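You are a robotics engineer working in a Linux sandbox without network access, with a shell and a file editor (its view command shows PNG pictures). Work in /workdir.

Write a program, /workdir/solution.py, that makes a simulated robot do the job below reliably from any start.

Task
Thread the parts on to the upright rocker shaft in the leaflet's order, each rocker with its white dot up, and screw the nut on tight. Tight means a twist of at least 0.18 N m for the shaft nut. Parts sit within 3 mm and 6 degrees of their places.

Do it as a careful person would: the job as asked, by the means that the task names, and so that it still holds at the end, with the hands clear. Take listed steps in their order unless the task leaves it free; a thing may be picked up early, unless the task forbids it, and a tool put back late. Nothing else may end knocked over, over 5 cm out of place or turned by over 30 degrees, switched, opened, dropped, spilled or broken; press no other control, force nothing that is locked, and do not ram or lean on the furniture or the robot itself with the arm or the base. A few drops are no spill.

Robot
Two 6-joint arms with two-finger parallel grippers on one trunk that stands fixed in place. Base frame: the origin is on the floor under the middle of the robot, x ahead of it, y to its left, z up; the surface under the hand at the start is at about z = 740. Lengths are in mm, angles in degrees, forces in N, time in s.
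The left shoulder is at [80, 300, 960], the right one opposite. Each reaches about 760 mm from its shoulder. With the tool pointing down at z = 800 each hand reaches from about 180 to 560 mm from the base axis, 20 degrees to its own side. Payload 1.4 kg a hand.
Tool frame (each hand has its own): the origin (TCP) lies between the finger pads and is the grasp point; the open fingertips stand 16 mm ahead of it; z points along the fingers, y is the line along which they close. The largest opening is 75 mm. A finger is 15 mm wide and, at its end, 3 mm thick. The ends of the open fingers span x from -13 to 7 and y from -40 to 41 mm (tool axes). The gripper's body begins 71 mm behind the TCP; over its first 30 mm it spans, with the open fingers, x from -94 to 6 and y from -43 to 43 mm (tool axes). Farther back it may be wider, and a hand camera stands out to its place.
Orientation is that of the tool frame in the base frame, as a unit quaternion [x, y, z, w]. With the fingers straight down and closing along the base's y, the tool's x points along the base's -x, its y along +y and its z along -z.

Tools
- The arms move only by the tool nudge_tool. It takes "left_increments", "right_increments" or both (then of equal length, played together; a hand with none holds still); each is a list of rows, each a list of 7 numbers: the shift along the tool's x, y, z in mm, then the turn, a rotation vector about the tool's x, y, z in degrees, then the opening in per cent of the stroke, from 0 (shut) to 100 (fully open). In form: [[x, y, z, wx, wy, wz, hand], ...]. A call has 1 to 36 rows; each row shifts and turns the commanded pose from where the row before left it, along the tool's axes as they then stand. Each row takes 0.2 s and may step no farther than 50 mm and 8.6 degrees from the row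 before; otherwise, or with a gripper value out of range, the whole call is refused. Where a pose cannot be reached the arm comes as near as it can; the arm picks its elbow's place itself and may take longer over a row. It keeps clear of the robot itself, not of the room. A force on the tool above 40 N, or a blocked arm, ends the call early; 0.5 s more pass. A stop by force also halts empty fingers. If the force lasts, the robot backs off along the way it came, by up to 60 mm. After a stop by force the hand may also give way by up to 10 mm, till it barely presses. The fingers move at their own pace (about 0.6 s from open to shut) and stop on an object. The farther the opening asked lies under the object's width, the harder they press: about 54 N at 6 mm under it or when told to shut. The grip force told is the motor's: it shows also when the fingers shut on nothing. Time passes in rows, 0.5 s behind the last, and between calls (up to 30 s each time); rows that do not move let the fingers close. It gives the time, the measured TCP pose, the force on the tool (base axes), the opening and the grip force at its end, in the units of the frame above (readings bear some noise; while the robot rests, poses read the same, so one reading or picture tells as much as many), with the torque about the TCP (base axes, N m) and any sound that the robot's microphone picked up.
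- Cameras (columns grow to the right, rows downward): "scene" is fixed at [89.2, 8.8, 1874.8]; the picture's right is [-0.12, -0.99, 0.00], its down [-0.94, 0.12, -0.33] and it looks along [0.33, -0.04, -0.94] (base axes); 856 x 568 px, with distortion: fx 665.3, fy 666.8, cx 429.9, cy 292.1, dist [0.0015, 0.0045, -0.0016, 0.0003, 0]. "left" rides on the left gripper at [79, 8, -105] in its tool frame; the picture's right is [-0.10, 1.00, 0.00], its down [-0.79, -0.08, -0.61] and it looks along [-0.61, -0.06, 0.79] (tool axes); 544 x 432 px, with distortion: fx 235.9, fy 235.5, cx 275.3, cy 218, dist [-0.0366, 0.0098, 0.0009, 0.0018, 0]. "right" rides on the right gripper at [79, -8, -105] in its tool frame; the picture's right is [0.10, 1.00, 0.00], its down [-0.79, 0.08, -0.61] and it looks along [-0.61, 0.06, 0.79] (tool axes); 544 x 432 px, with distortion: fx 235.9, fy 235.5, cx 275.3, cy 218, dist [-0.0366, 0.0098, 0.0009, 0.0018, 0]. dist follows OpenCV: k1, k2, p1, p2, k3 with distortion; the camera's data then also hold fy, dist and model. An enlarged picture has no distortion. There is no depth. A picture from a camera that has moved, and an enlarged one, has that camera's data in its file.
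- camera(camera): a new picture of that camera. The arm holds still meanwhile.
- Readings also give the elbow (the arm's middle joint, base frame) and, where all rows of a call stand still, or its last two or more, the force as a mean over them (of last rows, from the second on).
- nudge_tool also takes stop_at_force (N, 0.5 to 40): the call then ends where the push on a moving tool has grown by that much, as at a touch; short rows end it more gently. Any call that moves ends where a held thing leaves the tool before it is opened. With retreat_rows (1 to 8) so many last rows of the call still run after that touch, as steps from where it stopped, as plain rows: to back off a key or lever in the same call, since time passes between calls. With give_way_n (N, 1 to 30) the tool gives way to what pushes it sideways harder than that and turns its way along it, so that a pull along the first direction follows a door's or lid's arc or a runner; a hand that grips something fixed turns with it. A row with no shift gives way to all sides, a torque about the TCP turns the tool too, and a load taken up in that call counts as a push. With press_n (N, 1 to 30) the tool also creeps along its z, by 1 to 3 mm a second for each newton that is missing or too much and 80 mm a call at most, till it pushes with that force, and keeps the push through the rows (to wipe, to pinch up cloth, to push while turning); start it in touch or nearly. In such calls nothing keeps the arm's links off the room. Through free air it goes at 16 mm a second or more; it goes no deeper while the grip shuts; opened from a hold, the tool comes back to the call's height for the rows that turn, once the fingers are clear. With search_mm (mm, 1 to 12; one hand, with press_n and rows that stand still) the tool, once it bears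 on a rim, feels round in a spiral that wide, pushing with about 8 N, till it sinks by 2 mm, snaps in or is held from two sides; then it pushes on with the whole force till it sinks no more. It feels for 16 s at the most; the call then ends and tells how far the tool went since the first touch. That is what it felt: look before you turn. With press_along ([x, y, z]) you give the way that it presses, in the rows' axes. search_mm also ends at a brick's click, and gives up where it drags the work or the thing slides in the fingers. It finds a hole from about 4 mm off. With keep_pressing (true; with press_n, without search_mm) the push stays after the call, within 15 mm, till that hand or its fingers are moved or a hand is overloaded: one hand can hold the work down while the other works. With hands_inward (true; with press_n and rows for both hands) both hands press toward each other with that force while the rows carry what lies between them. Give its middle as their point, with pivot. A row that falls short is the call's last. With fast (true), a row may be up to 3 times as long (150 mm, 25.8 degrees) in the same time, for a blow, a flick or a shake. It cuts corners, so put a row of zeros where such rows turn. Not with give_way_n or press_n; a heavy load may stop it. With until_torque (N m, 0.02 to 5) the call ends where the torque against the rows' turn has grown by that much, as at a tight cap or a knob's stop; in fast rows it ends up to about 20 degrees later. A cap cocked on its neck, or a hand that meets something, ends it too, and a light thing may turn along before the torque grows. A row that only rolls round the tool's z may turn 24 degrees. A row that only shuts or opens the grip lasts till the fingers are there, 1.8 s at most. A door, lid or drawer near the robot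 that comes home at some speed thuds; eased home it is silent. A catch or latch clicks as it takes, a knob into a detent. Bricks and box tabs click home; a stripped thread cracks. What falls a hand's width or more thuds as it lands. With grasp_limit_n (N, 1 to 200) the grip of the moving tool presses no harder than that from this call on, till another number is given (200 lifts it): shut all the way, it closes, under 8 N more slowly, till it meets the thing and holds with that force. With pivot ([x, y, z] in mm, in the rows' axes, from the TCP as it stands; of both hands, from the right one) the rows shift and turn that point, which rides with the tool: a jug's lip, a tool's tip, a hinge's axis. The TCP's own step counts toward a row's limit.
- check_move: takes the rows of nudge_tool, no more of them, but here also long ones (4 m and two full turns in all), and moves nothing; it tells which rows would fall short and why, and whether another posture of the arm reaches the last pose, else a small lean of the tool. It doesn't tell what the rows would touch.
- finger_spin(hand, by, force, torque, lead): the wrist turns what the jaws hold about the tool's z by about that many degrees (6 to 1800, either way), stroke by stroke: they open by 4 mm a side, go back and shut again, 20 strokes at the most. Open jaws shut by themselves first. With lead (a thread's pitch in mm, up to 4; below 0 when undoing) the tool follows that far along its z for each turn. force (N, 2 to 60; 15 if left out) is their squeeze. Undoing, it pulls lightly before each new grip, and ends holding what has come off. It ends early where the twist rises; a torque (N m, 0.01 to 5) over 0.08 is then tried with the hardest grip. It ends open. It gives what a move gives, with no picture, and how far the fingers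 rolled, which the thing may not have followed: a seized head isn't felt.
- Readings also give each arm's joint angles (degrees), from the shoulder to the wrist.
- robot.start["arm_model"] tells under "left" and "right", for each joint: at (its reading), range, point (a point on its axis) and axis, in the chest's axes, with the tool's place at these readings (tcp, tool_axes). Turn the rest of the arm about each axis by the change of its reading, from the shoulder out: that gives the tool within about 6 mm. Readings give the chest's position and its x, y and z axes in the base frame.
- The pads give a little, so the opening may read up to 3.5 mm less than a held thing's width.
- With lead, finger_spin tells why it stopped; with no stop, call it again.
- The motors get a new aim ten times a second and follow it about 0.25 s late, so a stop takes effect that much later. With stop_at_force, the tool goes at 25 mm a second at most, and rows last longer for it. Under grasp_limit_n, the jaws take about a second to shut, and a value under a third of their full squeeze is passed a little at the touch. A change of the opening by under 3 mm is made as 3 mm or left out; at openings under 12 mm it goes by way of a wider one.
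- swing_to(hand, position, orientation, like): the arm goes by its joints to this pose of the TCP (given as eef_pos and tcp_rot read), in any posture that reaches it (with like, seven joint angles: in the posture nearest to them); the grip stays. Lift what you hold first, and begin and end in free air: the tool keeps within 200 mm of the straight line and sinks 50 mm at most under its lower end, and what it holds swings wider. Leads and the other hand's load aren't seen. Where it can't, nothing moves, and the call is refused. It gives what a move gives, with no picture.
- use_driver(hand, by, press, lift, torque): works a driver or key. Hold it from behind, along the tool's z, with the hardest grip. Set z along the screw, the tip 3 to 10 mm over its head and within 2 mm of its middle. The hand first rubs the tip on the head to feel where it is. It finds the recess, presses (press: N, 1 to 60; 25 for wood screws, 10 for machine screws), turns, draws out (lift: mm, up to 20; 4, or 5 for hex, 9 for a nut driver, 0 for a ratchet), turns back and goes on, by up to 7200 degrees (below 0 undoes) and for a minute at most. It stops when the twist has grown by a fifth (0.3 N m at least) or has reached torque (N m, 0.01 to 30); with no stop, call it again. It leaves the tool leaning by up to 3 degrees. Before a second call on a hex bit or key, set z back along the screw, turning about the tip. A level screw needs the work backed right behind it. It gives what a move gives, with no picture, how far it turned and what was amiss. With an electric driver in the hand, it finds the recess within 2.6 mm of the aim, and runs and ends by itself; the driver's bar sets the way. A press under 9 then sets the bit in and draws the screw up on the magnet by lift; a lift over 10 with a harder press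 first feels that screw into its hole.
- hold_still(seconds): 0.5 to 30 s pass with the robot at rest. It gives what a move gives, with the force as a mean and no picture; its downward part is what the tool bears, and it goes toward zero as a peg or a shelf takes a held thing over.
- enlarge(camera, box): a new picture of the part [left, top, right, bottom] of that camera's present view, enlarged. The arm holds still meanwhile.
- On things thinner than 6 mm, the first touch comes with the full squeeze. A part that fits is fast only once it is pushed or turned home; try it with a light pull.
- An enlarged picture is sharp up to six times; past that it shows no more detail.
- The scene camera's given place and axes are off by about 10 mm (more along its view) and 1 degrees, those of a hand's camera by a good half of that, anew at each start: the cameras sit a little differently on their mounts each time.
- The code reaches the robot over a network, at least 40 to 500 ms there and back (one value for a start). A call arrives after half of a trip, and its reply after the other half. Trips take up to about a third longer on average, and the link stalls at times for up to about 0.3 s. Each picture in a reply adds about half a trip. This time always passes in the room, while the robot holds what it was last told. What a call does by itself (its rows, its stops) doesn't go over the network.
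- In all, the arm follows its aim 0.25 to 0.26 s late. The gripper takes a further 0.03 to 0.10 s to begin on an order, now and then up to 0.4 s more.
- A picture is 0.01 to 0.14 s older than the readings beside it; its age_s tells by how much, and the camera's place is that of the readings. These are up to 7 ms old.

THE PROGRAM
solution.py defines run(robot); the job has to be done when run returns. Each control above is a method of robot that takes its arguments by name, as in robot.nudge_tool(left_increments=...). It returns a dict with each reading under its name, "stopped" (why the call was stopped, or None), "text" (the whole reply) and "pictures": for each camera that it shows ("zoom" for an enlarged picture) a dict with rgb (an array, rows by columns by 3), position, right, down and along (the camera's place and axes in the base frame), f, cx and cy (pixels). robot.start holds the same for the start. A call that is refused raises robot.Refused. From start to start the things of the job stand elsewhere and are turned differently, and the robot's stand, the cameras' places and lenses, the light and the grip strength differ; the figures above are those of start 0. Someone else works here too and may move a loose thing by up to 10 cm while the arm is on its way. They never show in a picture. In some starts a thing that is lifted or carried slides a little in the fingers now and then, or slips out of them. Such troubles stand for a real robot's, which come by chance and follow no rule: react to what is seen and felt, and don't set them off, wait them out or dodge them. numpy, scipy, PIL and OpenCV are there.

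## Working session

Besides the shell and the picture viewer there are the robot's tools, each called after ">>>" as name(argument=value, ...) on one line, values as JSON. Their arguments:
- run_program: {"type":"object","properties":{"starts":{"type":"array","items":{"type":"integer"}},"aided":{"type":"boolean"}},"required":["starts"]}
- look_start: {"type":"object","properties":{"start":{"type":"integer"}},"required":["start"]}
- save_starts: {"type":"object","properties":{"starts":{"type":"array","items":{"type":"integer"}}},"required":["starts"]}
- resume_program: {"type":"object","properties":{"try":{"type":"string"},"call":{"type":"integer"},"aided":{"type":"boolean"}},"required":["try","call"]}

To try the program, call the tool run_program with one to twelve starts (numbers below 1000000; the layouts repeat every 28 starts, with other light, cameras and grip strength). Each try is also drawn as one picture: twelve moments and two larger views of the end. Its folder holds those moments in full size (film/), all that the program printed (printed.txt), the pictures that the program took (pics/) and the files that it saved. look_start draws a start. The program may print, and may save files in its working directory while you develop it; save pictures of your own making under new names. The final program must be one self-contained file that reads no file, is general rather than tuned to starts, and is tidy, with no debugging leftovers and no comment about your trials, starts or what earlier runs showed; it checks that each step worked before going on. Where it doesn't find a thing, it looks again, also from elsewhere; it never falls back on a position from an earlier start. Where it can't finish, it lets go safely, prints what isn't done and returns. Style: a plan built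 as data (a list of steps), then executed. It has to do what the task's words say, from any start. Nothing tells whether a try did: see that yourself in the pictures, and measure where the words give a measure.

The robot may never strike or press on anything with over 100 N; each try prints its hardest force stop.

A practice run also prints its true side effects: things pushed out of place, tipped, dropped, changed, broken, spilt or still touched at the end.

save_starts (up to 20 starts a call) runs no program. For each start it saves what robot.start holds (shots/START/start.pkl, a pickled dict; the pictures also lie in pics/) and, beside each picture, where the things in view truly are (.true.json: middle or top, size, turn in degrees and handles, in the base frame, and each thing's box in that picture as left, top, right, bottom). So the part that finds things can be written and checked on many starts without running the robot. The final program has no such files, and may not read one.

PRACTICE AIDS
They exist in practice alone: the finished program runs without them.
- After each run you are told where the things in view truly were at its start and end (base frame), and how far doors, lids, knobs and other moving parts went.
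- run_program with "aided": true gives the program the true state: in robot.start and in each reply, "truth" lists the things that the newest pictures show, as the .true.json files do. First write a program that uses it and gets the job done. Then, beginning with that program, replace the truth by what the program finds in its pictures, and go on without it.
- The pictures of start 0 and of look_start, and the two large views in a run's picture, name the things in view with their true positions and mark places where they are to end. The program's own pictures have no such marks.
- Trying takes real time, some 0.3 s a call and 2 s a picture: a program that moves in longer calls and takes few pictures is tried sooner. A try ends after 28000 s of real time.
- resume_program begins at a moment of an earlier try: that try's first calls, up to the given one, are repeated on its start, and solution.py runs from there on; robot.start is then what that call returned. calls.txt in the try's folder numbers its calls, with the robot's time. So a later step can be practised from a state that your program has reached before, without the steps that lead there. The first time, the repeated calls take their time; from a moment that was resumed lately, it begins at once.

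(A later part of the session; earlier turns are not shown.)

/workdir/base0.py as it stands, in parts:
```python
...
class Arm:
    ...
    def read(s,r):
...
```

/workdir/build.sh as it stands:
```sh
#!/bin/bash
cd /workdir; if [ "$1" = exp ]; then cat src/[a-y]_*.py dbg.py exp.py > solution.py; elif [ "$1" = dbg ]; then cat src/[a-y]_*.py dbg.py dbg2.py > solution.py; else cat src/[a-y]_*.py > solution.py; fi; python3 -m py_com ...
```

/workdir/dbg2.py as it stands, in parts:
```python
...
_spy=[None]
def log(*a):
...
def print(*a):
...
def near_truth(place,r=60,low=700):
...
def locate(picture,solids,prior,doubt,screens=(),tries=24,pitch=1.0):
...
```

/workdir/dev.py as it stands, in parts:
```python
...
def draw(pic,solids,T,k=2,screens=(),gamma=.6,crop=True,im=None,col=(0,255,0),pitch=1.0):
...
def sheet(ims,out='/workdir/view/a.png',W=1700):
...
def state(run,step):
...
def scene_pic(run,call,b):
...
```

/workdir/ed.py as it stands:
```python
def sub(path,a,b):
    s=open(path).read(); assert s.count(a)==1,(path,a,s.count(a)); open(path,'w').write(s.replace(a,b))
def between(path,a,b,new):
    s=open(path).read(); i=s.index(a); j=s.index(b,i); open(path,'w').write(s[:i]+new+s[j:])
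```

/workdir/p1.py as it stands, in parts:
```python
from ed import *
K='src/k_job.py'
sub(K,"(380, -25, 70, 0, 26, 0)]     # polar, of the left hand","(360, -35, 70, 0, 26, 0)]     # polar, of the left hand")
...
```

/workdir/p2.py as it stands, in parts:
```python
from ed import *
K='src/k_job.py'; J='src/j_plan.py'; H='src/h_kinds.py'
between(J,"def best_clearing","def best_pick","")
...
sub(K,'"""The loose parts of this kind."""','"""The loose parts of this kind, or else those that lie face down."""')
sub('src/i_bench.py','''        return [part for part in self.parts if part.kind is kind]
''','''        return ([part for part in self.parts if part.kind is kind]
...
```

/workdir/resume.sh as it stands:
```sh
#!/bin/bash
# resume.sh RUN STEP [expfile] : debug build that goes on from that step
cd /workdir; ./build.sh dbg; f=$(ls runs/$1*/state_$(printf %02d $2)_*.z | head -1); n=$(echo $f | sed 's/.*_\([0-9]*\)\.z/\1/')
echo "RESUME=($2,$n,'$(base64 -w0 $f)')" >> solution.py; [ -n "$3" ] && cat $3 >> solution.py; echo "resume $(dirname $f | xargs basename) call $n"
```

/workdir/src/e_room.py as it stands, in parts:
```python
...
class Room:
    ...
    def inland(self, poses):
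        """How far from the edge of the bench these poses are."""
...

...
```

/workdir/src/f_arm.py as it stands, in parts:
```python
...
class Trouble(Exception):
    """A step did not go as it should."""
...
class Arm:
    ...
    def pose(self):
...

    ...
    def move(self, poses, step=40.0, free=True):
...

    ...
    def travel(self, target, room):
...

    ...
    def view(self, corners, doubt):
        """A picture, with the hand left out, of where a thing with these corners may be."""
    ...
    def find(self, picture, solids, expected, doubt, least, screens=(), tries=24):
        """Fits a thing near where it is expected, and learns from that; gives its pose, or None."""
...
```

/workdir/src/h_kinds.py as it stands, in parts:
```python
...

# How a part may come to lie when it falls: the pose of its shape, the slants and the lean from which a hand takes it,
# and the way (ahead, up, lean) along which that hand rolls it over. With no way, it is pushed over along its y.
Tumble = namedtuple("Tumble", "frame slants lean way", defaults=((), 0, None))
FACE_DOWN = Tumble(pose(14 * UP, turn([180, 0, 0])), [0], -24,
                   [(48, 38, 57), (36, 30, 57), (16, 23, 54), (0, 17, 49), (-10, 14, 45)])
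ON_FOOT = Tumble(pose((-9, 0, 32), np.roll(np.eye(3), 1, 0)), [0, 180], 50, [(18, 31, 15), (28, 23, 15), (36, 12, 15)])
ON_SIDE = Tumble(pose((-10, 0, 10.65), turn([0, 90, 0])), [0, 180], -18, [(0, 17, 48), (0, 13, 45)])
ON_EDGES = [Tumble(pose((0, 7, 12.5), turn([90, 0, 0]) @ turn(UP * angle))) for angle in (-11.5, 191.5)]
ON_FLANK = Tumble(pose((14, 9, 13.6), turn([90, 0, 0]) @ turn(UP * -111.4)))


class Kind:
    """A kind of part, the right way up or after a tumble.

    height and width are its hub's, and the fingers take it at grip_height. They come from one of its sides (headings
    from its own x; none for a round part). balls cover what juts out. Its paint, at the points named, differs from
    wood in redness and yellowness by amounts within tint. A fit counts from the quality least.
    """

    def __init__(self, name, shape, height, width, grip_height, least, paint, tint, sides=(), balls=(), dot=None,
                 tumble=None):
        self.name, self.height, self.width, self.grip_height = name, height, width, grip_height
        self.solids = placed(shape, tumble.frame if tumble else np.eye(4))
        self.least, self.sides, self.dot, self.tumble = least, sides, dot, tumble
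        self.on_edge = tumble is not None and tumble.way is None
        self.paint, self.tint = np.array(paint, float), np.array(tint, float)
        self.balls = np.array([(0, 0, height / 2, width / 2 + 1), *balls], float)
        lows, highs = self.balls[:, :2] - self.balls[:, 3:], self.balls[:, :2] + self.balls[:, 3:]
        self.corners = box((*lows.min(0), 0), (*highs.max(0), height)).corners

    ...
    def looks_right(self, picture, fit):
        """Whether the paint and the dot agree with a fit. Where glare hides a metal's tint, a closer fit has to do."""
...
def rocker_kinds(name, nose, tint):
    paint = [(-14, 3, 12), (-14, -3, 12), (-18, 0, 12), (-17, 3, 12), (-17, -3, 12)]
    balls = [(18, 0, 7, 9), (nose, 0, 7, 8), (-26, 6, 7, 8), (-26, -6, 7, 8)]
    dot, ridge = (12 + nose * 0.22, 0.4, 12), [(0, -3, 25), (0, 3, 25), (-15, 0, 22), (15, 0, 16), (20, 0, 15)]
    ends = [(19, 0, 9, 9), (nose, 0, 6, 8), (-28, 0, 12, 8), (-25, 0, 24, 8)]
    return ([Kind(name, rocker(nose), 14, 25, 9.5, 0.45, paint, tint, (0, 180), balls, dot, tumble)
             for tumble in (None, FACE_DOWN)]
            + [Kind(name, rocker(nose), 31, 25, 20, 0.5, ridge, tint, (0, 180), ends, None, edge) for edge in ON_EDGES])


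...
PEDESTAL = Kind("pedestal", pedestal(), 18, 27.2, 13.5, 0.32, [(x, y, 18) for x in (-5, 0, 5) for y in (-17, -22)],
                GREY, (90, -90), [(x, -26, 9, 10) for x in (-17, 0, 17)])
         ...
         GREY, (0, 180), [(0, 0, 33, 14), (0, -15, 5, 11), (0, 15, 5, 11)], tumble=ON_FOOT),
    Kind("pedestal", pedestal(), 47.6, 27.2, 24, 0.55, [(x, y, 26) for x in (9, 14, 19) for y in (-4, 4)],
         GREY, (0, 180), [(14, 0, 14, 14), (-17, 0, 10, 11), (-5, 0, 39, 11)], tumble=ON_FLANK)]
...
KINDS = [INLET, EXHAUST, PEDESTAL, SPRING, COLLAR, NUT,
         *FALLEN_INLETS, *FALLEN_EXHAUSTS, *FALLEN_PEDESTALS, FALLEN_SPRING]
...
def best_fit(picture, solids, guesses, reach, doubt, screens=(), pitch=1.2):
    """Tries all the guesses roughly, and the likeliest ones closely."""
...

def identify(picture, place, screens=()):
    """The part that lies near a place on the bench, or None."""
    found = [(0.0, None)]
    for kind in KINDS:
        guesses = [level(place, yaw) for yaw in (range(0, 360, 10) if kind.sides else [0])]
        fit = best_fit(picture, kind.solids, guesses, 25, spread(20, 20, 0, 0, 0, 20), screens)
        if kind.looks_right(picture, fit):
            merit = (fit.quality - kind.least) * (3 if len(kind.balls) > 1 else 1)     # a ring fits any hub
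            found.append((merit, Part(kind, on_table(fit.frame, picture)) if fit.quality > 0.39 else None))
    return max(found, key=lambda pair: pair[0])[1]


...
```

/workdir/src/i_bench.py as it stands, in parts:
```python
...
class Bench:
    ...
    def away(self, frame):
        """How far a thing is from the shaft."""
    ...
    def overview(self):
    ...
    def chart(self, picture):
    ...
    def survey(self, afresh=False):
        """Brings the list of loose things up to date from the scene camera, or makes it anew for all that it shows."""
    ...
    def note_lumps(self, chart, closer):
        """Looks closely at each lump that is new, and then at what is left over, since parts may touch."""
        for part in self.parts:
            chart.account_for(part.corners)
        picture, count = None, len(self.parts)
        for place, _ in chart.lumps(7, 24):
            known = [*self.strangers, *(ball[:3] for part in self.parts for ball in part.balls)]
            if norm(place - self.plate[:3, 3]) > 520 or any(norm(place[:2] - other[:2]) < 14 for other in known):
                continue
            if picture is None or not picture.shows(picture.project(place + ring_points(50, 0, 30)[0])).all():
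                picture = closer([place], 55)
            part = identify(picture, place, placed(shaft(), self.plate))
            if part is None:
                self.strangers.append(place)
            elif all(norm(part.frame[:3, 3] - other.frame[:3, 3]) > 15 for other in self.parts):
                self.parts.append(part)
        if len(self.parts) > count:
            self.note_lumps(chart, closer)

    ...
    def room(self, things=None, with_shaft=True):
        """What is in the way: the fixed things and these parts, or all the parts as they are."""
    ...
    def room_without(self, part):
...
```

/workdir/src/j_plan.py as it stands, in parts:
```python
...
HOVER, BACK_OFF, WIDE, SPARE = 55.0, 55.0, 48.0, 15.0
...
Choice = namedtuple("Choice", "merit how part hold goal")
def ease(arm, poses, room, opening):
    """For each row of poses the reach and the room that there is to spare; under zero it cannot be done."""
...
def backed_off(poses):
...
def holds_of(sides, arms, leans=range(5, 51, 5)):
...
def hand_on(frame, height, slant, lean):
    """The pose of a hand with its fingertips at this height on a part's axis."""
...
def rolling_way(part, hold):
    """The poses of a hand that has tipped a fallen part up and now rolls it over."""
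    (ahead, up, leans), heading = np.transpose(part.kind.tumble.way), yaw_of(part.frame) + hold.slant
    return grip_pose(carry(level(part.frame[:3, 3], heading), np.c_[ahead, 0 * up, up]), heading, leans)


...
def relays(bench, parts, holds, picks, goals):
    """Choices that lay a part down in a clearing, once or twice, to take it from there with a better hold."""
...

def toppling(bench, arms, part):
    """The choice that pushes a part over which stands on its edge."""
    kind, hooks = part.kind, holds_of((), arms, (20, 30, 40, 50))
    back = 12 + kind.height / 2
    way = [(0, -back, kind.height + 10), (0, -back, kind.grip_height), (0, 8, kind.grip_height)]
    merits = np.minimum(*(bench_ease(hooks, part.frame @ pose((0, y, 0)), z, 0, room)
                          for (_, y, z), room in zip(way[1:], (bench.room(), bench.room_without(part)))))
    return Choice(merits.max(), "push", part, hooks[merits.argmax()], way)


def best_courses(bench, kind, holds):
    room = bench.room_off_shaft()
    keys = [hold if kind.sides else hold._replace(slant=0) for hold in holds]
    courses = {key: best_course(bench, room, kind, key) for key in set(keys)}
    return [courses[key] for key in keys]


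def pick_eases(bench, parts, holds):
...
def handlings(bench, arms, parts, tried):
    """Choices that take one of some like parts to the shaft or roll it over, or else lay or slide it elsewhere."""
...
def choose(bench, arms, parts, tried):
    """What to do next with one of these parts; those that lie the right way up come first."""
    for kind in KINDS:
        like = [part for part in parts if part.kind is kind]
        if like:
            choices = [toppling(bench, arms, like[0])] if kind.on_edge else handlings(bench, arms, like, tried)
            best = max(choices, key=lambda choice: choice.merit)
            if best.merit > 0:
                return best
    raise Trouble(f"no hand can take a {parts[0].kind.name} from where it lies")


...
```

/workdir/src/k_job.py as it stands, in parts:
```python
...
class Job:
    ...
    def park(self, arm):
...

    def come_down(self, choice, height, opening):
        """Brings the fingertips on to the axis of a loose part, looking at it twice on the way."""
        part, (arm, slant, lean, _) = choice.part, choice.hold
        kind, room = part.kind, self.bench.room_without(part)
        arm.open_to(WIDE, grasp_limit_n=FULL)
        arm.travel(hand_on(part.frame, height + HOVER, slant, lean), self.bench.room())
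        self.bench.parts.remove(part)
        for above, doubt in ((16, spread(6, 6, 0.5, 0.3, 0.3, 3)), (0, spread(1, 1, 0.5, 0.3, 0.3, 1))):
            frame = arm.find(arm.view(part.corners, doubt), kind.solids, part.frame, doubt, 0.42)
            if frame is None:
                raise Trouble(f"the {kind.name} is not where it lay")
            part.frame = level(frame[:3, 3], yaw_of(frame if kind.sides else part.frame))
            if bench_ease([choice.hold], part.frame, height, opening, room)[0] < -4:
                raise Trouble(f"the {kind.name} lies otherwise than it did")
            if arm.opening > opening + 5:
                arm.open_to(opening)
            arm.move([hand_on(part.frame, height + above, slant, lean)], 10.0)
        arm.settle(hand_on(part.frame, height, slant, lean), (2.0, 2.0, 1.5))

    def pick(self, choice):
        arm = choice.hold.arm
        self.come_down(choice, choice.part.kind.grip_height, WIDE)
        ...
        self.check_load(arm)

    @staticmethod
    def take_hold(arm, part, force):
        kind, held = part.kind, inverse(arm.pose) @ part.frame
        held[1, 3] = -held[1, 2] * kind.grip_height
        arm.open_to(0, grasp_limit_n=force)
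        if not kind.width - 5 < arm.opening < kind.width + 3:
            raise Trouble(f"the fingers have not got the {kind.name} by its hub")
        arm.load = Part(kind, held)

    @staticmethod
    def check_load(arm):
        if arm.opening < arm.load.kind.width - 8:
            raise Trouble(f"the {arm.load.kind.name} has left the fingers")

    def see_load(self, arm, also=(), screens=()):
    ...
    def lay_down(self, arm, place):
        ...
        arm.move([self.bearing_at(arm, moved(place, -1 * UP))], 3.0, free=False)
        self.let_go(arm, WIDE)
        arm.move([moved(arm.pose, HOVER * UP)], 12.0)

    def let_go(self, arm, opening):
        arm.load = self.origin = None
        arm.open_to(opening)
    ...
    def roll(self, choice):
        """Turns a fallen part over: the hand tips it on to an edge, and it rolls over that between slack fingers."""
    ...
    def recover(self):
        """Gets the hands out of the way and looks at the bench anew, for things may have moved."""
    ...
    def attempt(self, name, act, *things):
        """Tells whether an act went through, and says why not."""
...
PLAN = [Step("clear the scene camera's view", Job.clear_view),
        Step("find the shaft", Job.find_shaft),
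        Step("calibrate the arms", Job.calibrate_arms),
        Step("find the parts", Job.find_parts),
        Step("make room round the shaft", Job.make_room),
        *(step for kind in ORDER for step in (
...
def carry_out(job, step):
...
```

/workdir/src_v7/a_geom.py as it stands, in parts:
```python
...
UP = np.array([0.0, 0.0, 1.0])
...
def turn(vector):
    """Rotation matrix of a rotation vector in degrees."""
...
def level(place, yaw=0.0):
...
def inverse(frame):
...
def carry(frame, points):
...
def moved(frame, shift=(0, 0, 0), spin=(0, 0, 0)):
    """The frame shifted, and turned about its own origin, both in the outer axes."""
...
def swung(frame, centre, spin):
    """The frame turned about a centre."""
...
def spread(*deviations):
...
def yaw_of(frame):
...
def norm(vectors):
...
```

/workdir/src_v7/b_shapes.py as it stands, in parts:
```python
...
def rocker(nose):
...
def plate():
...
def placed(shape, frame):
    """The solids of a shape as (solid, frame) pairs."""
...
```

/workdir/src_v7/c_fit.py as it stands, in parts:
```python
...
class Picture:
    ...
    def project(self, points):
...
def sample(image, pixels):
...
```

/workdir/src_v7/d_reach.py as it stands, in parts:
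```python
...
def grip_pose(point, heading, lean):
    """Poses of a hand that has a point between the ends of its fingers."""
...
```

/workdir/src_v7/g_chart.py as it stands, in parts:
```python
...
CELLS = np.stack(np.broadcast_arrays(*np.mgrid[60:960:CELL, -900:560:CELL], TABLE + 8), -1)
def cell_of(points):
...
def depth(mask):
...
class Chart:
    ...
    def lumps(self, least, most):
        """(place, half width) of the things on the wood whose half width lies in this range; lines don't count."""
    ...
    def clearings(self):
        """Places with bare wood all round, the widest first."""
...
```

```bash
cd /workdir; grep -E "DROP|FIXED|choice|PRINT|FALLEN" runs/064*/log.txt | sed 's/array//g; s/\.0\b//g' | cut -c1-170
```

```text
## DROP pedestal 62 0 [624.  -6.] [] call 94
## DROP red exhaust rocker 103 46 [ 521. -175.] [('exh', 483, -229, 752, 5, 90)] call 126
## lump [ 500. -218.] ('red exhaust rocker FALLEN11', ([ 497., -216.]), -174, 0)
## choice push red exhaust rocker [ 497. -216.] -174 right (180, 30, 0) m15 [ 0  8 20] cpu0
## lump [ 504. -232.] ('red exhaust rocker FALLEN10', ([ 500., -231.]), 14, 0)
## FIXED [('exh', 486, -244, 752, 14, 90)] 13 call 158
## choice push red exhaust rocker [ 500. -231.] 14 right (0, 30, 0) m15 [ 0  8 20] cpu0
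## lump [ 502. -218.] ('red exhaust rocker FALLEN11', ([ 499., -216.]), -175, 0)
## FIXED [('exh', 485, -230, 752, 4, 90)] 13 call 170
## choice push red exhaust rocker [ 499. -216.] -175 right (180, 30, 0) m15 [ 0  8 20] cpu0
## lump [ 500. -234.] ('red exhaust rocker FALLEN10', ([ 502., -232.]), 14, 0)
## FIXED [('exh', 487, -244, 752, 14, 90)] 13 call 182
## choice push red exhaust rocker [ 502. -232.] 14 right (0, 30, 0) m15 [ 0  8 20] cpu0
## lump [ 504. -220.] ('red exhaust rocker FALLEN11', ([ 500., -218.]), -176, 0)
## FIXED [('exh', 486, -231, 752, 3, 90)] 13 call 194
## DROP red exhaust rocker 77 -53 [ 397. -253.] [('exh', 486, -231, 752, 3, 90)] call 206
## lump [ 504. -220.] ('red exhaust rocker FALLEN11', ([ 500., -218.]), -176, 0)
## choice push red exhaust rocker [ 500. -218.] -176 right (180, 30, 0) m15 [ 0  8 20] cpu0
## lump [ 508. -236.] ('red exhaust rocker FALLEN10', ([ 503., -235.]), 14, 0)
## FIXED [('exh', 488, -248, 752, 13, 90)] 13 call 238
## choice push red exhaust rocker [ 503. -235.] 14 right (0, 30, 0) m15 [ 0  8 20] cpu0
## lump [ 504. -224.] ('red exhaust rocker FALLEN11', ([ 501., -222.]), -175, 0)
## FIXED [('exh', 487, -235, 752, 4, 90)] 13 call 250
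## choice push red exhaust rocker [ 501. -222.] -175 right (180, 30, 0) m15 [ 0  8 20] cpu0
## lump [ 508. -240.] ('red exhaust rocker FALLEN10', ([ 504., -239.]), 15, 0)
## FIXED [('exh', 490, -252, 752, 15, 90)] 13 call 262
## choice push red exhaust rocker [ 504. -239.] 15 right (0, 30, 0) m15 [ 0  8 20] cpu0
## lump [ 504. -224.] ('red exhaust rocker FALLEN11', ([ 501., -223.]), -175, 0)
## FIXED [('exh', 487, -237, 752, 4, 90)] 13 call 274
## DROP pedestal 104 -47 [621. 105.] [('exh', 487, -237, 752, 4, 90), ('sha', 549, 107, 753, 22, 16)] call 289
## lump [ 506. -224.] ('red exhaust rocker FALLEN11', ([ 501., -223.]), -175, 0)
## choice push red exhaust rocker [ 501. -223.] -175 right (180, 30, 0) m15 [ 0  8 20] cpu0
## lump [ 508. -240.] ('red exhaust rocker FALLEN11', ([ 504., -239.]), -164, 0)
## FIXED [('exh', 490, -252, 752, 15, 90), ('sha', 549, 107, 753, 22, 16)] 11 call 319
## choice push red exhaust rocker [ 504. -239.] -164 right (180, 30, 0) m15 [ 0  8 20] cpu0
## lump [ 516. -254.] ('red exhaust rocker FALLEN10', ([ 511., -254.]), 24, 0)
## FIXED [('exh', 495, -266, 752, 24, 90), ('sha', 549, 107, 753, 22, 16)] 11 call 331
## choice push red exhaust rocker [ 511. -254.] 24 right (0, 30, 0) m14.9 [ 0  8 20] cpu0
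## FIXED [('sha', 549, 107, 753, 22, 16)] 11 call 344
## DROP blue inlet rocker 58 56 [475.  69.] [('sha', 549, 107, 753, 22, 16)] call 358
## DROP pedestal 82 0 [620.  -6.] [('sha', 549, 107, 753, 22, 16)] call 390
## DROP red exhaust rocker 71 41 [ 427. -211.] [('sha', 549, 107, 753, 22, 16)] call 421
## DROP red exhaust rocker 97 0 [598. -99.] [('sha', 549, 107, 753, 22, 16)] call 451
## DROP blue inlet rocker 76 -51 [414.  80.] [('sha', 549, 107, 753, 22, 16)] call 483
## DROP red exhaust rocker 87 40 [ 392. -215.] [('sha', 549, 107, 753, 22, 16)] call 513
## DROP pedestal 74 0 [619.  -5.] [('sha', 549, 107, 753, 22, 16)] call 545
## DROP pedestal 104 0 [616.  -7.] [('sha', 549, 107, 753, 22, 16)] call 575
## DROP pedestal 83 0 [615.  -6.] [('sha', 549, 107, 753, 22, 16)] call 607
## DROP pedestal 103 0 [612.  -9.] [('sha', 549, 107, 753, 22, 16)] call 638
## DROP pedestal 89 0 [606.  -7.] [('sha', 549, 107, 753, 22, 16)] call 669
## DROP pedestal 81 0 [604.  -9.] [('sha', 549, 107, 753, 22, 16)] call 699
## DROP red exhaust rocker 103 44 [ 489. -222.] [('exh', 574, -299, 747, 99, 180), ('sha', 549, 107, 753, 22, 16)] call 729
## lump [ 596. -288.] ('red exhaust rocker FALLEN9', ([ 595., -288.]), 101, 0)
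## choice lay red exhaust rocker [ 595. -288.] 101 right (-16, 20, 16) m1 (([ 328., -194.]), 90) cpu3.5
## lump [ 328. -196.] ('red exhaust rocker FALLEN9', ([ 327., -197.]), 90, 0)
## FIXED [('exh', 311, -203, 747, 89, 180), ('sha', 549, 107, 753, 22, 16)] 11 call 763
## choice roll red exhaust rocker [ 327. -197.] 90 right (0, -24, 0) m4.6 (15, 0, 0, 0, 0) cpu0
## FIXED [('sha', 549, 107, 753, 22, 16)] 11 call 780
## DROP pedestal 65 0 [587.   8.] [('sha', 549, 107, 753, 22, 16)] call 793
## DROP pedestal 76 0 [587.   9.] [('sha', 549, 107, 753, 22, 16)] call 826
## DROP pedestal 58 0 [585.   7.] [('sha', 549, 107, 753, 22, 16)] call 857
## DROP pedestal 82 0 [589.   5.] [('sha', 549, 107, 753, 22, 16)] call 888
## DROP pedestal 82 0 [583.   3.] [('sha', 549, 107, 753, 22, 16)] call 919
## PRINT cpu 1415
```

```bash
cd /workdir; cat > t86.py <<'E'
exec(open('dev.py').read())
import re
job=state('057_start197',4); b=job.bench; n=0; sel=[]
for l in open('runs/064_start197/log.txt'):
    m=re.match(r'(\d+) ',l)
    if m: n=int(m[1])
    m=re.match(r'## lump \[ *(-?\d+)\. +(-?\d+)\.\] (.*)',l)
    if m and ('FALLEN1' in l and n<165 or 289<n<312 and 'None' in l and int(m[2])>0): sel.append((n,np.array([int(m[1]),int(m[2]),740.]),m[3]))
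print(sel); ims=[]
for n,place,w in sel:
    p=scene_pic('064_start197',n,b)
    if 'None' in w: ims.append(p.rgb[100:460,200:660,::-1]); continue
    F=[]
    for a in (0,-10.5,178,190.5):
        S=placed(rocker(36),pose((0,7,12.5),turn([90,0,0])@turn(UP*a))); f=best_fit(p,S,[level(place,y) for y in range(0,360,10)],25,spread(20,20,0,0,0,20)); F.append((f.quality,a,f,S))
    print([(round(q,2),a) for q,a,_,_ in F]); _,_,f,S=max(F); ims.append(draw(p,S,f.frame))
sheet(ims,W=1700)
E
python3 t86.py | sed 's/np.float64//g'
```

```text
[(141, array([ 500., -218.,  740.]), "('red exhaust rocker FALLEN11', array([ 497., -216.]), -174, 0)"), (158, array([ 504., -232.,  740.]), "('red exhaust rocker FALLEN10', array([ 500., -231.]), 14, 0)")]
[((0.47), 0), ((0.69), -10.5), ((0.51), 178), ((0.68), 190.5)]
[((0.52), 0), ((0.71), -10.5), ((0.56), 178), ((0.65), 190.5)]
```

View /workdir/view/a.png

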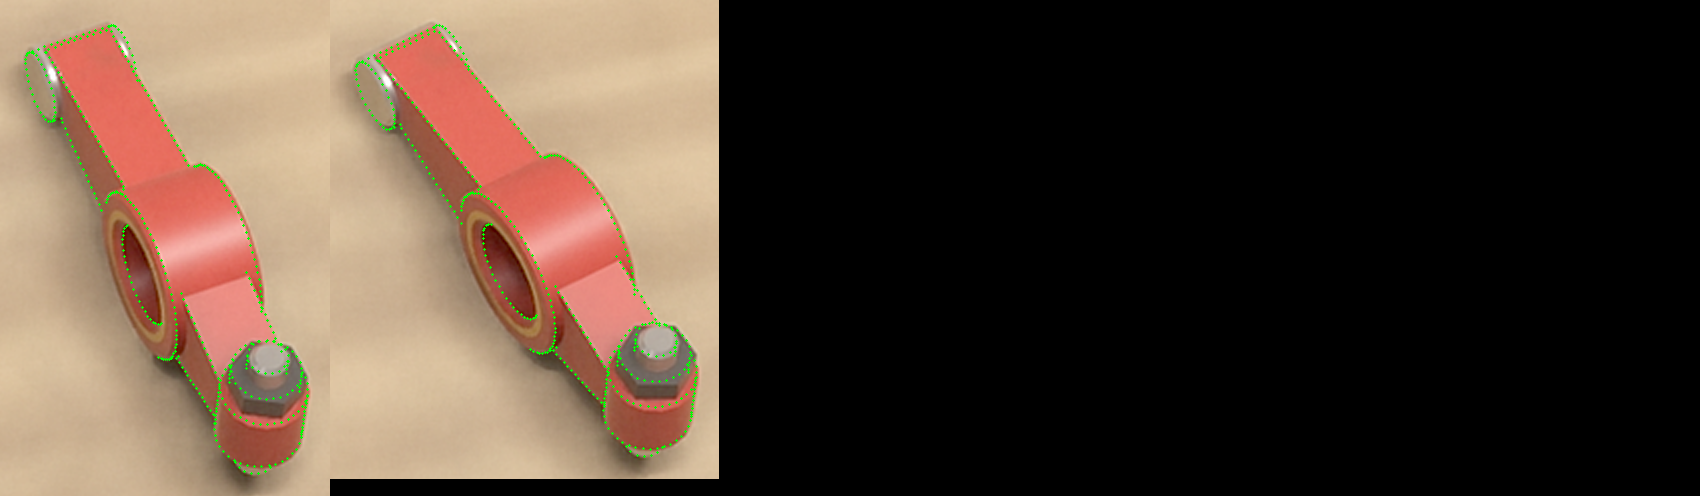

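```bash
cd /workdir && python3 - <<'E'
from ed import sub
import re
s=open('src/h_kinds.py').read()
a=s.index('# How a part may come'); z=s.index('class Kind')
s=s[:a]+'''# How a part may come to lie when it falls: the pose of its shape, the slants and the lean from which a hand takes it,
# and the way (ahead, up, lean) along which that hand, canted about the part's x, rolls it over.
Tumble = namedtuple("Tumble", "frame slants lean way cant", defaults=[0])
FACE_DOWN = Tumble(pose(14 * UP, turn([180, 0, 0])), [0], -24,
                   [(48, 38, 57), (36, 30, 57), (16, 23, 54), (0, 17, 49), (-10, 14, 45)])
ON_EDGES = [Tumble(pose((0, 7, 12.5), turn([90, 0, 0]) @ turn(UP * angle)), [0, 180], 28,
                   [(0, 26, 28), (0, 23, 28)], -52) for angle in (-11, 191)]
ON_FOOT = Tumble(pose((-9, 0, 32), np.roll(np.eye(3), 1, 0)), [0, 180], 50, [(18, 31, 15), (28, 23, 15), (36, 12, 15)])
ON_FLANK = Tumble(pose((14, 9, 13.6), turn([90, 0, 0]) @ turn(UP * -111.4)), [0, 180], 28,
                  [(0, 29, 28), (0, 26, 28)], -52)
ON_SIDE = Tumble(pose((-10, 0, 10.65), turn([0, 90, 0])), [0, 180], -18, [(0, 17, 48), (0, 13, 45)])


'''+s[z:]
open('src/h_kinds.py','w').write(s)
sub('src/h_kinds.py','''        self.on_edge = tumble is not None and tumble.way is None
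''','')
sub('src/h_kinds.py','rocker(nose), 31, 25, 20,','rocker(nose), 31, 14, 19,')
sub('src/h_kinds.py','ends = [(19, 0, 9, 9),','ends = [(0, 0, 12, 13), (19, 0, 9, 9),')
sub('src/h_kinds.py','47.6, 27.2, 24,','47.6, 18, 22,')
s=open('src/j_plan.py').read()
a=s.index('def toppling'); z=s.index('def best_courses'); s=s[:a]+s[z:]; open('src/j_plan.py','w').write(s)
sub('src/j_plan.py','''            choices = [toppling(bench, arms, like[0])] if kind.on_edge else handlings(bench, arms, like, tried)
            best = max(choices, key=lambda choice: choice.merit)
''','''            best = max(handlings(bench, arms, like, tried), key=lambda choice: choice.merit)
''')
sub('src/j_plan.py','''    (ahead, up, leans), heading = np.transpose(part.kind.tumble.way), yaw_of(part.frame) + hold.slant
    return grip_pose(carry(level(part.frame[:3, 3], heading), np.c_[ahead, 0 * up, up]), heading, leans)
''','''    tumble, heading = part.kind.tumble, yaw_of(part.frame) + hold.slant
    ahead, up, leans = np.transpose(tumble.way)
    points = carry(level(part.frame[:3, 3], heading), np.c_[ahead, 0 * up, up])
    return np.array([swung(grip_pose(point, heading, lean), point, part.frame[:3, 0] * tumble.cant)
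                     for point, lean in zip(points, leans)])
''')
sub('src/k_job.py','''        self.let_go(arm, WIDE)
        arm.move([moved(arm.pose, HOVER * UP)], 10.0)
        self.park(arm)

    def seek''','''        self.let_go(arm, choice.part.kind.width + 22)
        arm.move([backed_off(arm.pose), moved(backed_off(arm.pose), 25 * UP)], 10.0)
        self.park(arm)

    def seek''')
E
cat > t87.py <<'E'
exec(open('dev.py').read())
job=state('057_start197',4); b=job.bench
p=scene_pic('064_start197',290,b); c=b.chart(p)
print([(pl[:2].tolist(),round(g,1)) for pl,g in c.lumps(5,60) if pl[1]>50])
i,j=cell_of(np.array([555,110,0])); m=(~(c.wood|c.known))[i-40:i+40,j-40:j+40]
g=cv2.GaussianBlur(depth(~(c.wood|c.known)),(0,0),1)[i-40:i+40,j-40:j+40]; print(g.max())
rgb=sample(p.rgb,p.project(CELLS))[i-40:i+40,j-40:j+40,::-1]
sheet([cv2.resize(x,None,fx=5,fy=5,interpolation=0) for x in(np.ascontiguousarray(rgb),np.dstack([(g*15).clip(0,255).astype(np.uint8)]*3))],W=800)
E
python3 t87.py
```

```text
[([548.0, 120.0], np.float64(24.1)), ([476.0, 68.0], np.float64(14.4)), ([374.0, 140.0], np.float64(11.2)), ([364.0, 92.0], np.float64(11.1))]
24.11217913436501
```

View /workdir/view/a.png

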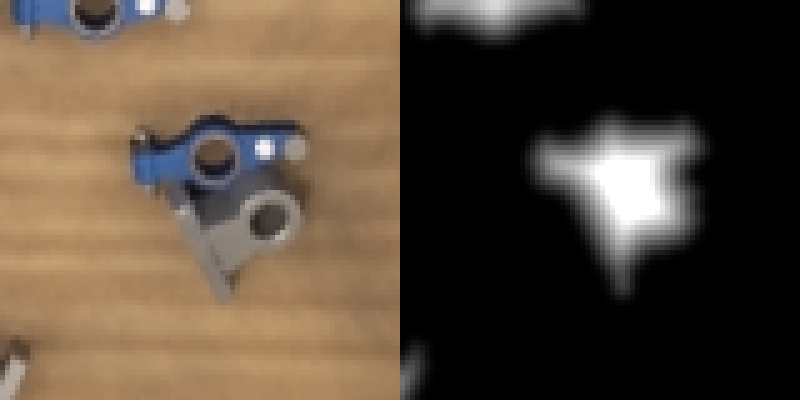

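```bash
cd /workdir && python3 - <<'E'
from ed import sub
sub('src/i_bench.py','for place, _ in chart.lumps(7, 24):','for place, _ in chart.lumps(7, 32):')
sub('src/h_kinds.py','''    """The part that lies near a place on the bench, or None."""
    found = [(0.0, None)]
    for kind in KINDS:
        guesses = [level(place, yaw) for yaw in (range(0, 360, 10) if kind.sides else [0])]
        fit = best_fit(picture, kind.solids, guesses, 25, spread(20, 20, 0, 0, 0, 20), screens)
        if kind.looks_right(picture, fit):
''','''    """The part that lies near a place on the bench, or None."""
    found = [(0.0, None)]
    for kind in KINDS:
        guesses = [level(place, yaw) for yaw in (range(0, 360, 10) if kind.sides else [0])]
        fit = best_fit(picture, kind.solids, guesses, 25, spread(20, 20, 0, 0, 0, 20), screens)
        if kind.sides and fit.quality < 0.55 and kind.looks_right(picture, fit):
            fit = propped_up(picture, kind, fit.frame, screens) or fit
        if kind.looks_right(picture, fit):
''')
sub('src/h_kinds.py','''def identify(''','''def propped_up(picture, kind, frame, screens=()):
    """A fit of a part that lies aslant on something else, about in this pose, or None."""
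    fit = locate(picture, kind.solids, frame, spread(4, 4, 5, 12, 12, 6), screens, 100)
    return fit if fit.quality > 0.6 else None


def identify(''')
sub('src/k_job.py','''            frame = arm.find(arm.view(part.corners, doubt), kind.solids, part.frame, doubt, 0.42)
            if frame is None:
                raise Trouble(f"the {kind.name} is not where it lay")
            part.frame = level(frame[:3, 3], yaw_of(frame if kind.sides else part.frame))
''','''            part.frame = self.see_on_bench(arm, part, doubt)
''')
sub('src/k_job.py','''    def come_down(self''','''    @staticmethod
    def see_on_bench(arm, part, doubt):
        """The pose of a loose part as it seems to an empty hand, made level about the point where it is taken."""
        kind, picture = part.kind, arm.view(part.corners, doubt)
        frame = arm.find(picture, kind.solids, part.frame, doubt, 0.42)
        if frame is None:
            fit = propped_up(picture, kind, part.frame)
            if fit is None:
                raise Trouble(f"the {kind.name} is not where it lay")
            frame = fit.frame
        place = carry(frame, kind.grip_height * UP) - kind.grip_height * UP
        return level(place, yaw_of(frame if kind.sides else part.frame))

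    def come_down(self''')
E
cat > exp_pile.py <<'E'

def experiment(job):
    b=job.bench; rng=np.random.default_rng(int(abs(b.plate[0,3]*100))+2)
    def odd(): return [t for t in near_truth(b.plate[:3,3],600) if t[0] in('inl','exh','sha') and t[5]]
    for n in range(12):
        b.survey()
        P=[p for p in b.parts if p.kind.sides and not p.kind.tumble and 110<b.away(p.frame)<260 and b.room().inland(p.frame)>90]
        if n%3==1: P=[p for p in P if p.kind is PEDESTAL] or P
        p=P[rng.integers(len(P))]
        holds=holds_of(p.kind.sides,job.arms,range(15,46,10)); e=pick_eases(b,[p],holds)[0]
        if e.max()<3: continue
        c=Choice(1,'take',p,holds[e.argmax()],None); arm=c.hold.arm; room=b.room_without(p); spot=[None]
        H=hand_on(p.frame,p.kind.grip_height,c.hold.slant,c.hold.lean); rel=inverse(p.frame)@H
        for _ in range(200):
            if n%2:   # on another part
                Q=[q for q in b.parts if q is not p and q.kind.sides and b.room().inland(q.frame)>80]; q=Q[rng.integers(len(Q))]; a=rng.uniform(0,6.3)
                T=level(q.frame[:3,3]+[28*np.cos(a),28*np.sin(a),22],rng.uniform(0,360))
            else:     # on its edge
                cl=b.clearings[rng.integers(min(6,len(b.clearings)))]
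                T=level(cl+(42 if p.kind is PEDESTAL else 24)*UP,rng.uniform(0,360))@pose(axes=turn(np.array([0,1,0] if p.kind is PEDESTAL else [1,0,0])*rng.choice([-1,1])*rng.uniform(66,80)))
            if ease(arm,np.array([T@rel,moved(T,50*UP)@rel])[None],room,p.kind.width+10)[0]>0: break
        else: log('## NOPLACE'); continue
        def act():
            job.pick(c); arm.travel(moved(T,50*UP)@rel,b.room()); arm.move([T@rel],10.0); job.let_go(arm,p.kind.width+10)
            arm.move([backed_off(arm.pose)],8.0); job.park(arm); b.overview(); log('## PUT',n,p.kind.name,odd(),'call',_spy[0].n)
        if not job.attempt('put',act): job.recover()
        b.parts=[q for q in b.parts if norm((q.frame-T)[:2,3])>80]; b.survey()
        for _ in range(3):
            F=[q for q in b.parts if norm((q.frame-T)[:2,3])<60 and q.kind.name==p.kind.name]
            if not F or not odd(): break
            def fix():
                if F[0].kind.tumble: c=choose(b,job.arms,F,[])
                else:
                    hs=holds_of(p.kind.sides,job.arms); c=next(relays(b,F,hs,pick_eases(b,F,hs),np.full(len(hs),15.)))
                    if c.merit<=0: c=choose(b,job.arms,F,[])
                getattr(job,c.how)(c)
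            if not job.attempt('fix',fix): job.recover()
            b.survey(); log('## FIXED',odd(),len(b.parts),'call',_spy[0].n)
E
./resume.sh 057_start197 4 exp_pile.py
```

```text
resume 057_start197 call 60
```

>>> resume_program(try="057_start197", call=60, aided=true)

```text
start 197: the program ran to its end; ended at 1391 s after 433 calls; force stops 0; side effects: none; picture: runs/065_start197/film.png
truly, at the start (base frame, mm): inlet rocker middle [328.0, -122.0, 747.0], turned 132.0 degrees; shaft pedestal middle [619.0, -9.0, 749.0], turned 156.0 degrees; exhaust rocker middle [390.0, -262.0, 747.0], turned 1.0 degrees; spacer spring middle [364.0, 125.0, 750.0], turned -72.0 degrees; inlet rocker middle [527.0, 100.0, 747.0], turned 99.0 degrees; shaft pedestal middle [402.0, -357.0, 749.0], turned -149.0 degrees; exhaust rocker middle [513.0, -189.0, 747.0], turned -13.0 degrees; spacer spring middle [414.0, -168.0, 750.0], turned 9.0 degrees; inlet rocker middle [464.0, 54.0, 747.0], turned 90.0 degrees; shaft pedestal middle [692.0, 101.0, 749.0], turned -168.0 degrees; exhaust rocker middle [586.0, -106.0, 747.0], turned 84.0 degrees; end collar middle [355.0, 78.0, 744.0], turned -51.0 degrees; shaft nut middle [347.0, -16.0, 747.0], turned -24.0 degrees; new spacer middle [395.0, -430.0, 746.0], turned 90.0 degrees; new nozzle middle [485.0, -430.0, 767.0], turned 90.0 degrees; sooty nozzle middle [595.0, -510.0, 767.0], turned 90.0 degrees
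truly, at the end (base frame, mm): inlet rocker middle [328.0, -122.0, 747.0], turned 132.0 degrees; shaft pedestal middle [619.0, -288.0, 749.0], turned 86.0 degrees; exhaust rocker middle [397.0, -341.0, 765.0], turned -67.0 degrees; spacer spring middle [364.0, 125.0, 750.0], turned -72.0 degrees; inlet rocker middle [637.0, 146.0, 748.0], turned -180.0 degrees; shaft pedestal middle [402.0, -357.0, 749.0], turned -149.0 degrees; exhaust rocker middle [666.0, 147.0, 757.0], turned 180.0 degrees; spacer spring middle [414.0, -168.0, 750.0], turned 9.0 degrees; inlet rocker middle [436.0, 158.0, 752.0], turned 89.0 degrees; shaft pedestal middle [311.0, -201.0, 749.0], turned -151.0 degrees; exhaust rocker middle [541.0, 135.0, 747.0], turned -33.0 degrees; end collar middle [355.0, 78.0, 744.0], turned -51.0 degrees; shaft nut middle [347.0, -16.0, 747.0], turned -24.0 degrees; new spacer middle [395.0, -430.0, 746.0], turned 90.0 degrees; right spares cupboard door middle [529.0, 588.0, 920.0], turned to 0.0 degrees (shut 0.0, open 105.0)
truly, parts that move: right spares cupboard door turns from 0 (shut) to 105 (open) degrees: 0 at the start, 0 to 0 on the way, 0 at the end
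[75] put: the right hand was stopped: row 5 (row 5: the arm is stretched; short by 4.0 mm and 0.0 degrees)
[246] fix: the red exhaust rocker is not where it lay
[271] fix: the red exhaust rocker is not where it lay
[296] fix: the red exhaust rocker is not where it lay
Traceback (most recent call last):
  File "solution.py", line 2210, in run
    if 'experiment' in globals(): experiment(job)
                                  ~~~~~~~~~~^^^^^
  File "solution.py", line 2241, in experiment
    p=P[rng.integers(len(P))]
        ~~~~~~~~~~~~^^^^^^^^
  File "numpy/random/_generator.pyx", line 677, in numpy.random._generator.Generator.integers
  File "numpy/random/_bounded_integers.pyx", line 1334, in numpy.random._bounded_integers._rand_int64
ValueError: high <= 0
[493] cpu 618
```

```bash
cd /workdir && d=$(ls -d runs/* | tail -1); echo $d; grep -E "PUT|NOPLACE|FIXED|choice|PRINT|FALLEN|propped" $d/log.txt | sed 's/array//g; s/\.0\b//g' | grep -v "q0.[0-4]" | cut -c1-170
```

```text
runs/065_start197
## PRINT put: the right hand was stopped: row 5 (row 5: the arm is stretched; short by 4 mm and 0 degrees)
# fit d024 propped_up q0.52 d [ 0.1 -0.1 -0.7  0.3  0.5 -0.1] 
# fit d025 propped_up q0.56 d [ -0.1   3.8   0.2   4.8 -15.2  -8.4] 
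## PUT 1 pedestal [('sha', 487, 82, 755, -4, 23)] call 115
# fit d040 propped_up q0.62 d [-2.7 -2.3  0.2 -8.7 19.2 -1.3] 
# fit d041 propped_up q0.63 d [ 2.6 -0.1  1.3  2.1 -5.8 -0.2] 
# fit d045 propped_up q0.62 d [11.9  7.2  7.   2.3 -5.3 -3. ] 
# fit d046 propped_up q0.64 d [-2.4 -1.3 -0.2 -8.4 18.3 -2. ] 
# fit d048 propped_up q0.54 d [-0.4  0.2  0.1  2.8  0.9  0.1] 
# fit d049 propped_up q0.66 d [-2.4 -2.2 -0.2 -8.3 18.9 -1.7] 
## PUT 2 blue inlet rocker [] call 135
# fit d057 propped_up q0.62 d [ 3.7  8.2  2.1  4.6  0.1 -0.8] 
## PUT 3 blue inlet rocker [('inl', 543, 138, 752, 112, 90)] call 154
## lump [554. 146.] ('blue inlet rocker FALLEN7', ([554., 154.]), 113, 0)
# fit d066 propped_up q0.61 d [11.8  6.5  7.6  3.1 -9.6 -1.9] 
## choice push blue inlet rocker [538. 115.] 101 left (240, 30, 0) m0.5 [-88.  18.  13.] cpu3.2
## FIXED [('inl', 543, 138, 752, 112, 90)] 13 call 170
## choice lay blue inlet rocker [554. 154.] 113 left (180, 30, 0) m4.3 (([448., 170.]), 90) cpu3.3
## lump [446. 172.] ('blue inlet rocker FALLEN7', ([444., 171.]), 90, 0)
## FIXED [('inl', 436, 158, 752, 89, 90)] 13 call 187
## PUT 4 pedestal [('inl', 436, 158, 752, 89, 90)] call 205
## FIXED [('inl', 436, 158, 752, 89, 90)] 13 call 225
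## PUT 5 red exhaust rocker [('inl', 436, 158, 752, 89, 90)] call 240
# fit d088 propped_up q0.50 d [-0.2  0.3  0.7  0.3  0.2  0.1] 
## choice push red exhaust rocker [ 421. -333.] -66 right (15, 30, 0) m0.6 [-41.  18.  13.] cpu3.2
# fit d094 propped_up q0.56 d [ 1.9 -0.6 10.1 -1.4 -5.4 -2.1] 
## PRINT fix: the red exhaust rocker is not where it lay
# fit d095 propped_up q0.50 d [-0.2  0.3  0.5  0.2  0.2  0.1] 
# fit d117 propped_up q0.53 d [ 0.1 -0.  -0.7  0.3  0.5 -0.9] 
## lump [448. 172.] ('blue inlet rocker FALLEN7', ([444., 171.]), 90, 0)
# fit d126 propped_up q0.55 d [-0.2  0.3  0.6  0.6  0.5 -0. ] 
## FIXED [('inl', 436, 158, 752, 89, 90)] 12 call 268
## PRINT fix: the red exhaust rocker is not where it lay
# fit d137 propped_up q0.52 d [-0.4  0.5  1.   1.   0.5  0.4] 
## lump [448. 172.] ('blue inlet rocker FALLEN7', ([444., 171.]), 90, 0)
# fit d157 propped_up q0.53 d [ 0.  -0.  -0.7  0.4  0.8  0.4] 
# fit d165 propped_up q0.54 d [-0.3  0.3  0.6  0.8  0.7 -0. ] 
## FIXED [('inl', 436, 158, 752, 89, 90)] 12 call 293
# fit d172 propped_up q0.51 d [ 1.3 -2.2 12.1 -1.5 -1.4 -0.5] 
## PRINT fix: the red exhaust rocker is not where it lay
# fit d173 propped_up q0.52 d [-0.4  0.4  0.9  0.9  0.5  0. ] 
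# fit d190 propped_up q0.51 d [ 0.1 -0.1 -0.7  0.4  0.6 -0.4] 
## lump [448. 172.] ('blue inlet rocker FALLEN7', ([444., 171.]), 90, 0)
# fit d198 propped_up q0.55 d [-0.2  0.4  0.8  0.9 -0.1 -0.1] 
## FIXED [('inl', 436, 158, 752, 89, 90)] 12 call 318
# fit d204 propped_up q0.54 d [-0.2  0.4  0.6  1.1  0.5 -0. ] 
## PUT 6 red exhaust rocker [('inl', 436, 158, 752, 89, 90)] call 337
## FIXED [('inl', 436, 158, 752, 89, 90)] 12 call 361
## PUT 7 red exhaust rocker [('inl', 436, 158, 752, 89, 90), ('exh', 551, 37, 754, -1, 13)] call 377
## lump [550.  48.] ('blue inlet rocker FALLEN6', ([543.,  30.]), 96, 0)
# fit d234 propped_up q0.77 d [-3.3  0.9  0.6  4.2 11.5 -0.3] 
# fit d235 propped_up q0.52 d [-2.9  0.6 -0.7  3.9 11.5 -1.4] 
# fit d238 propped_up q0.54 d [-0.3  0.3  0.6  0.7  0.8  0.1] 
# fit d244 propped_up q0.79 d [-2.5  0.6  7.7  5.3 12.  -1.1] 
# fit d246 propped_up q0.77 d [-2.2  2.1  0.9  4.9 11.9 -0.5] 
# fit d255 propped_up q0.55 d [-0.3  0.3  0.6  0.7  0.7 -0. ] 
## FIXED [('inl', 436, 158, 752, 89, 90)] 12 call 402
## PUT 8 red exhaust rocker [('inl', 436, 158, 752, 89, 90)] call 420
# fit d277 propped_up q0.54 d [-0.2  0.2  0.6  0.1  0.5  0. ] 
## FIXED [('inl', 436, 158, 752, 89, 90)] 12 call 445
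## PUT 9 red exhaust rocker [('inl', 528, 17, 748, 101, 3), ('inl', 436, 158, 752, 89, 90), ('exh', 535, -11, 757, 96, 20)] call 463
# fit d288 propped_up q0.69 d [-1.2  3.5  1.8 19.7  3.2  9.2] 
# fit d299 propped_up q0.54 d [-0.3  0.3  0.6  0.7  0.9  0.1] 
# fit d311 propped_up q0.61 d [-2.3  0.1 -0.2 -0.1 19.6  0.7] 
# fit d314 propped_up q0.54 d [-0.3  0.3  0.7  0.7  0.9  0.1] 
## FIXED [('inl', 637, 146, 748, -180, 3), ('inl', 436, 158, 752, 89, 90), ('exh', 666, 147, 757, 180, 20)] 11 call 491
## PRINT cpu 618
```

```bash
cd /workdir && python3 - <<'E'
from ed import sub
sub('src/h_kinds.py','''    fit = locate(picture, kind.solids, frame, spread(4, 4, 5, 12, 12, 6), screens, 100)
''','''    fit = locate(picture, kind.solids, moved(frame, 8 * UP), spread(5, 5, 7, 11, 11, 5), screens, 150)
''')
E
cat > exp_edge.py <<'E'

def experiment(job):
    b=job.bench; b.survey(afresh=True)
    for step in PLAN[21:23]: carry_out(job,step)
E
./resume.sh 057_start226 20 exp_edge.py
```

```text
resume 057_start226 call 427
```

>>> resume_program(try="057_start226", call=427, aided=true)

```text
start 226: the program ran to its end; ended at 1075 s after 84 calls; force stops 0; side effects: none; picture: runs/066_start226/film.png
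truly, at the start (base frame, mm): inlet rocker middle [512.0, 92.0, 747.0], turned 135.0 degrees; shaft pedestal middle [320.0, 188.0, 749.0], turned -82.0 degrees; exhaust rocker middle [274.0, -207.0, 747.0], turned 136.0 degrees; spacer spring middle [309.0, 36.0, 750.0], turned -92.0 degrees; inlet rocker middle [639.0, 214.0, 747.0], turned -34.0 degrees; shaft pedestal middle [296.0, -109.0, 749.0], turned 145.0 degrees; exhaust rocker middle [454.0, -214.0, 747.0], turned -167.0 degrees; spacer spring middle [291.0, 265.0, 750.0], turned -9.0 degrees; inlet rocker middle [500.0, -68.0, 747.0], turned 6.0 degrees; shaft pedestal middle [429.0, 177.0, 749.0], turned 31.0 degrees; exhaust rocker middle [534.0, -235.0, 747.0], turned -89.0 degrees; end collar middle [500.0, -15.0, 744.0], turned -62.0 degrees; shaft nut middle [579.0, 0.0, 747.0], turned -127.0 degrees; new nozzle middle [435.0, -330.0, 767.0], turned 90.0 degrees; new spacer middle [345.0, -330.0, 746.0], turned 90.0 degrees; rusty spacer middle [535.0, -330.0, 746.0], turned 90.0 degrees
truly, at the end (base frame, mm): inlet rocker middle [406.0, 38.0, 843.0], turned -89.0 degrees; shaft pedestal middle [396.0, 40.0, 793.0], turned -90.0 degrees; exhaust rocker middle [406.0, 36.0, 875.0], turned -87.0 degrees; inlet rocker middle [406.0, 38.0, 909.0], turned -87.0 degrees; shaft pedestal middle [396.0, 40.0, 859.0], turned -89.0 degrees; exhaust rocker middle [406.0, 36.0, 809.0], turned -88.0 degrees; spacer spring middle [405.0, 40.0, 892.0], turned -62.0 degrees; inlet rocker middle [406.0, 38.0, 777.0], turned -89.0 degrees; shaft pedestal middle [429.0, 177.0, 749.0], turned 31.0 degrees; exhaust rocker middle [534.0, -235.0, 747.0], turned -89.0 degrees; end collar middle [500.0, -15.0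, 744.0], turned -62.0 degrees; shaft nut middle [579.0, 0.0, 747.0], turned -127.0 degrees; new spacer middle [345.0, -330.0, 746.0], turned 90.0 degrees; right spares cupboard door middle [479.0, 688.0, 920.0], turned to 0.0 degrees (shut 0.0, open 105.0)
truly, parts that move: right spares cupboard door turns from 0 (shut) to 105 (open) degrees: 0 at the start, 0 to 0 on the way, 0 at the end
[511] cpu 103
```

```bash
cd /workdir && d=$(ls -d runs/* | tail -1); echo $d; grep -E "stack|choice|PRINT|FALLEN|> roll" $d/log.txt | sed 's/array//g; s/\.0\b//g' | cut -c1-230
```

```text
runs/066_start226
## lump [642. 200.] ('blue inlet rocker FALLEN7', ([637., 198.]), 53, 0)
## choice lay blue inlet rocker [637. 198.] 53 left (-8, 40, 8) m4.2 (([544., 224.]), 30) cpu4.4
## lump [554. 230.] ('blue inlet rocker FALLEN7', ([547., 226.]), 33, 0)
## choice roll blue inlet rocker [547. 226.] 33 left (0, 28, 0) m18.9 (15, 0, 0, 0, 0) cpu0
   > roll miss [ 2.5 -1.1  3.8 -0.4 -1.  -0.2] free 37
   > roll miss [ 1.4 -0.2  2.  -0.1 -0.5 -0. ] free 38
   > roll miss [-1.3 -0.9 -1.3 -0.1  0.7  0.3] free 27
## choice take blue inlet rocker [543. 222.] 33 left (0, 30, 0) m18.6 (14.4, -70.4, -87.3, 60, 0) cpu0.3
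## stack blue inlet rocker [1.7 3.4] truth [('inl', 777, -89, 0), ('sha', 793, -90, 0), ('exh', 809, -88, 0), ('inl', 843, -89, 0), ('sha', 859, -89, 0), ('exh', 875, -87, 0), ('spa', 892, -62, 0), ('inl', 909, -87, 0)]
## PRINT cpu 103
```

```bash
cd /workdir; ./build.sh dbg
```

```text
(no output)
```

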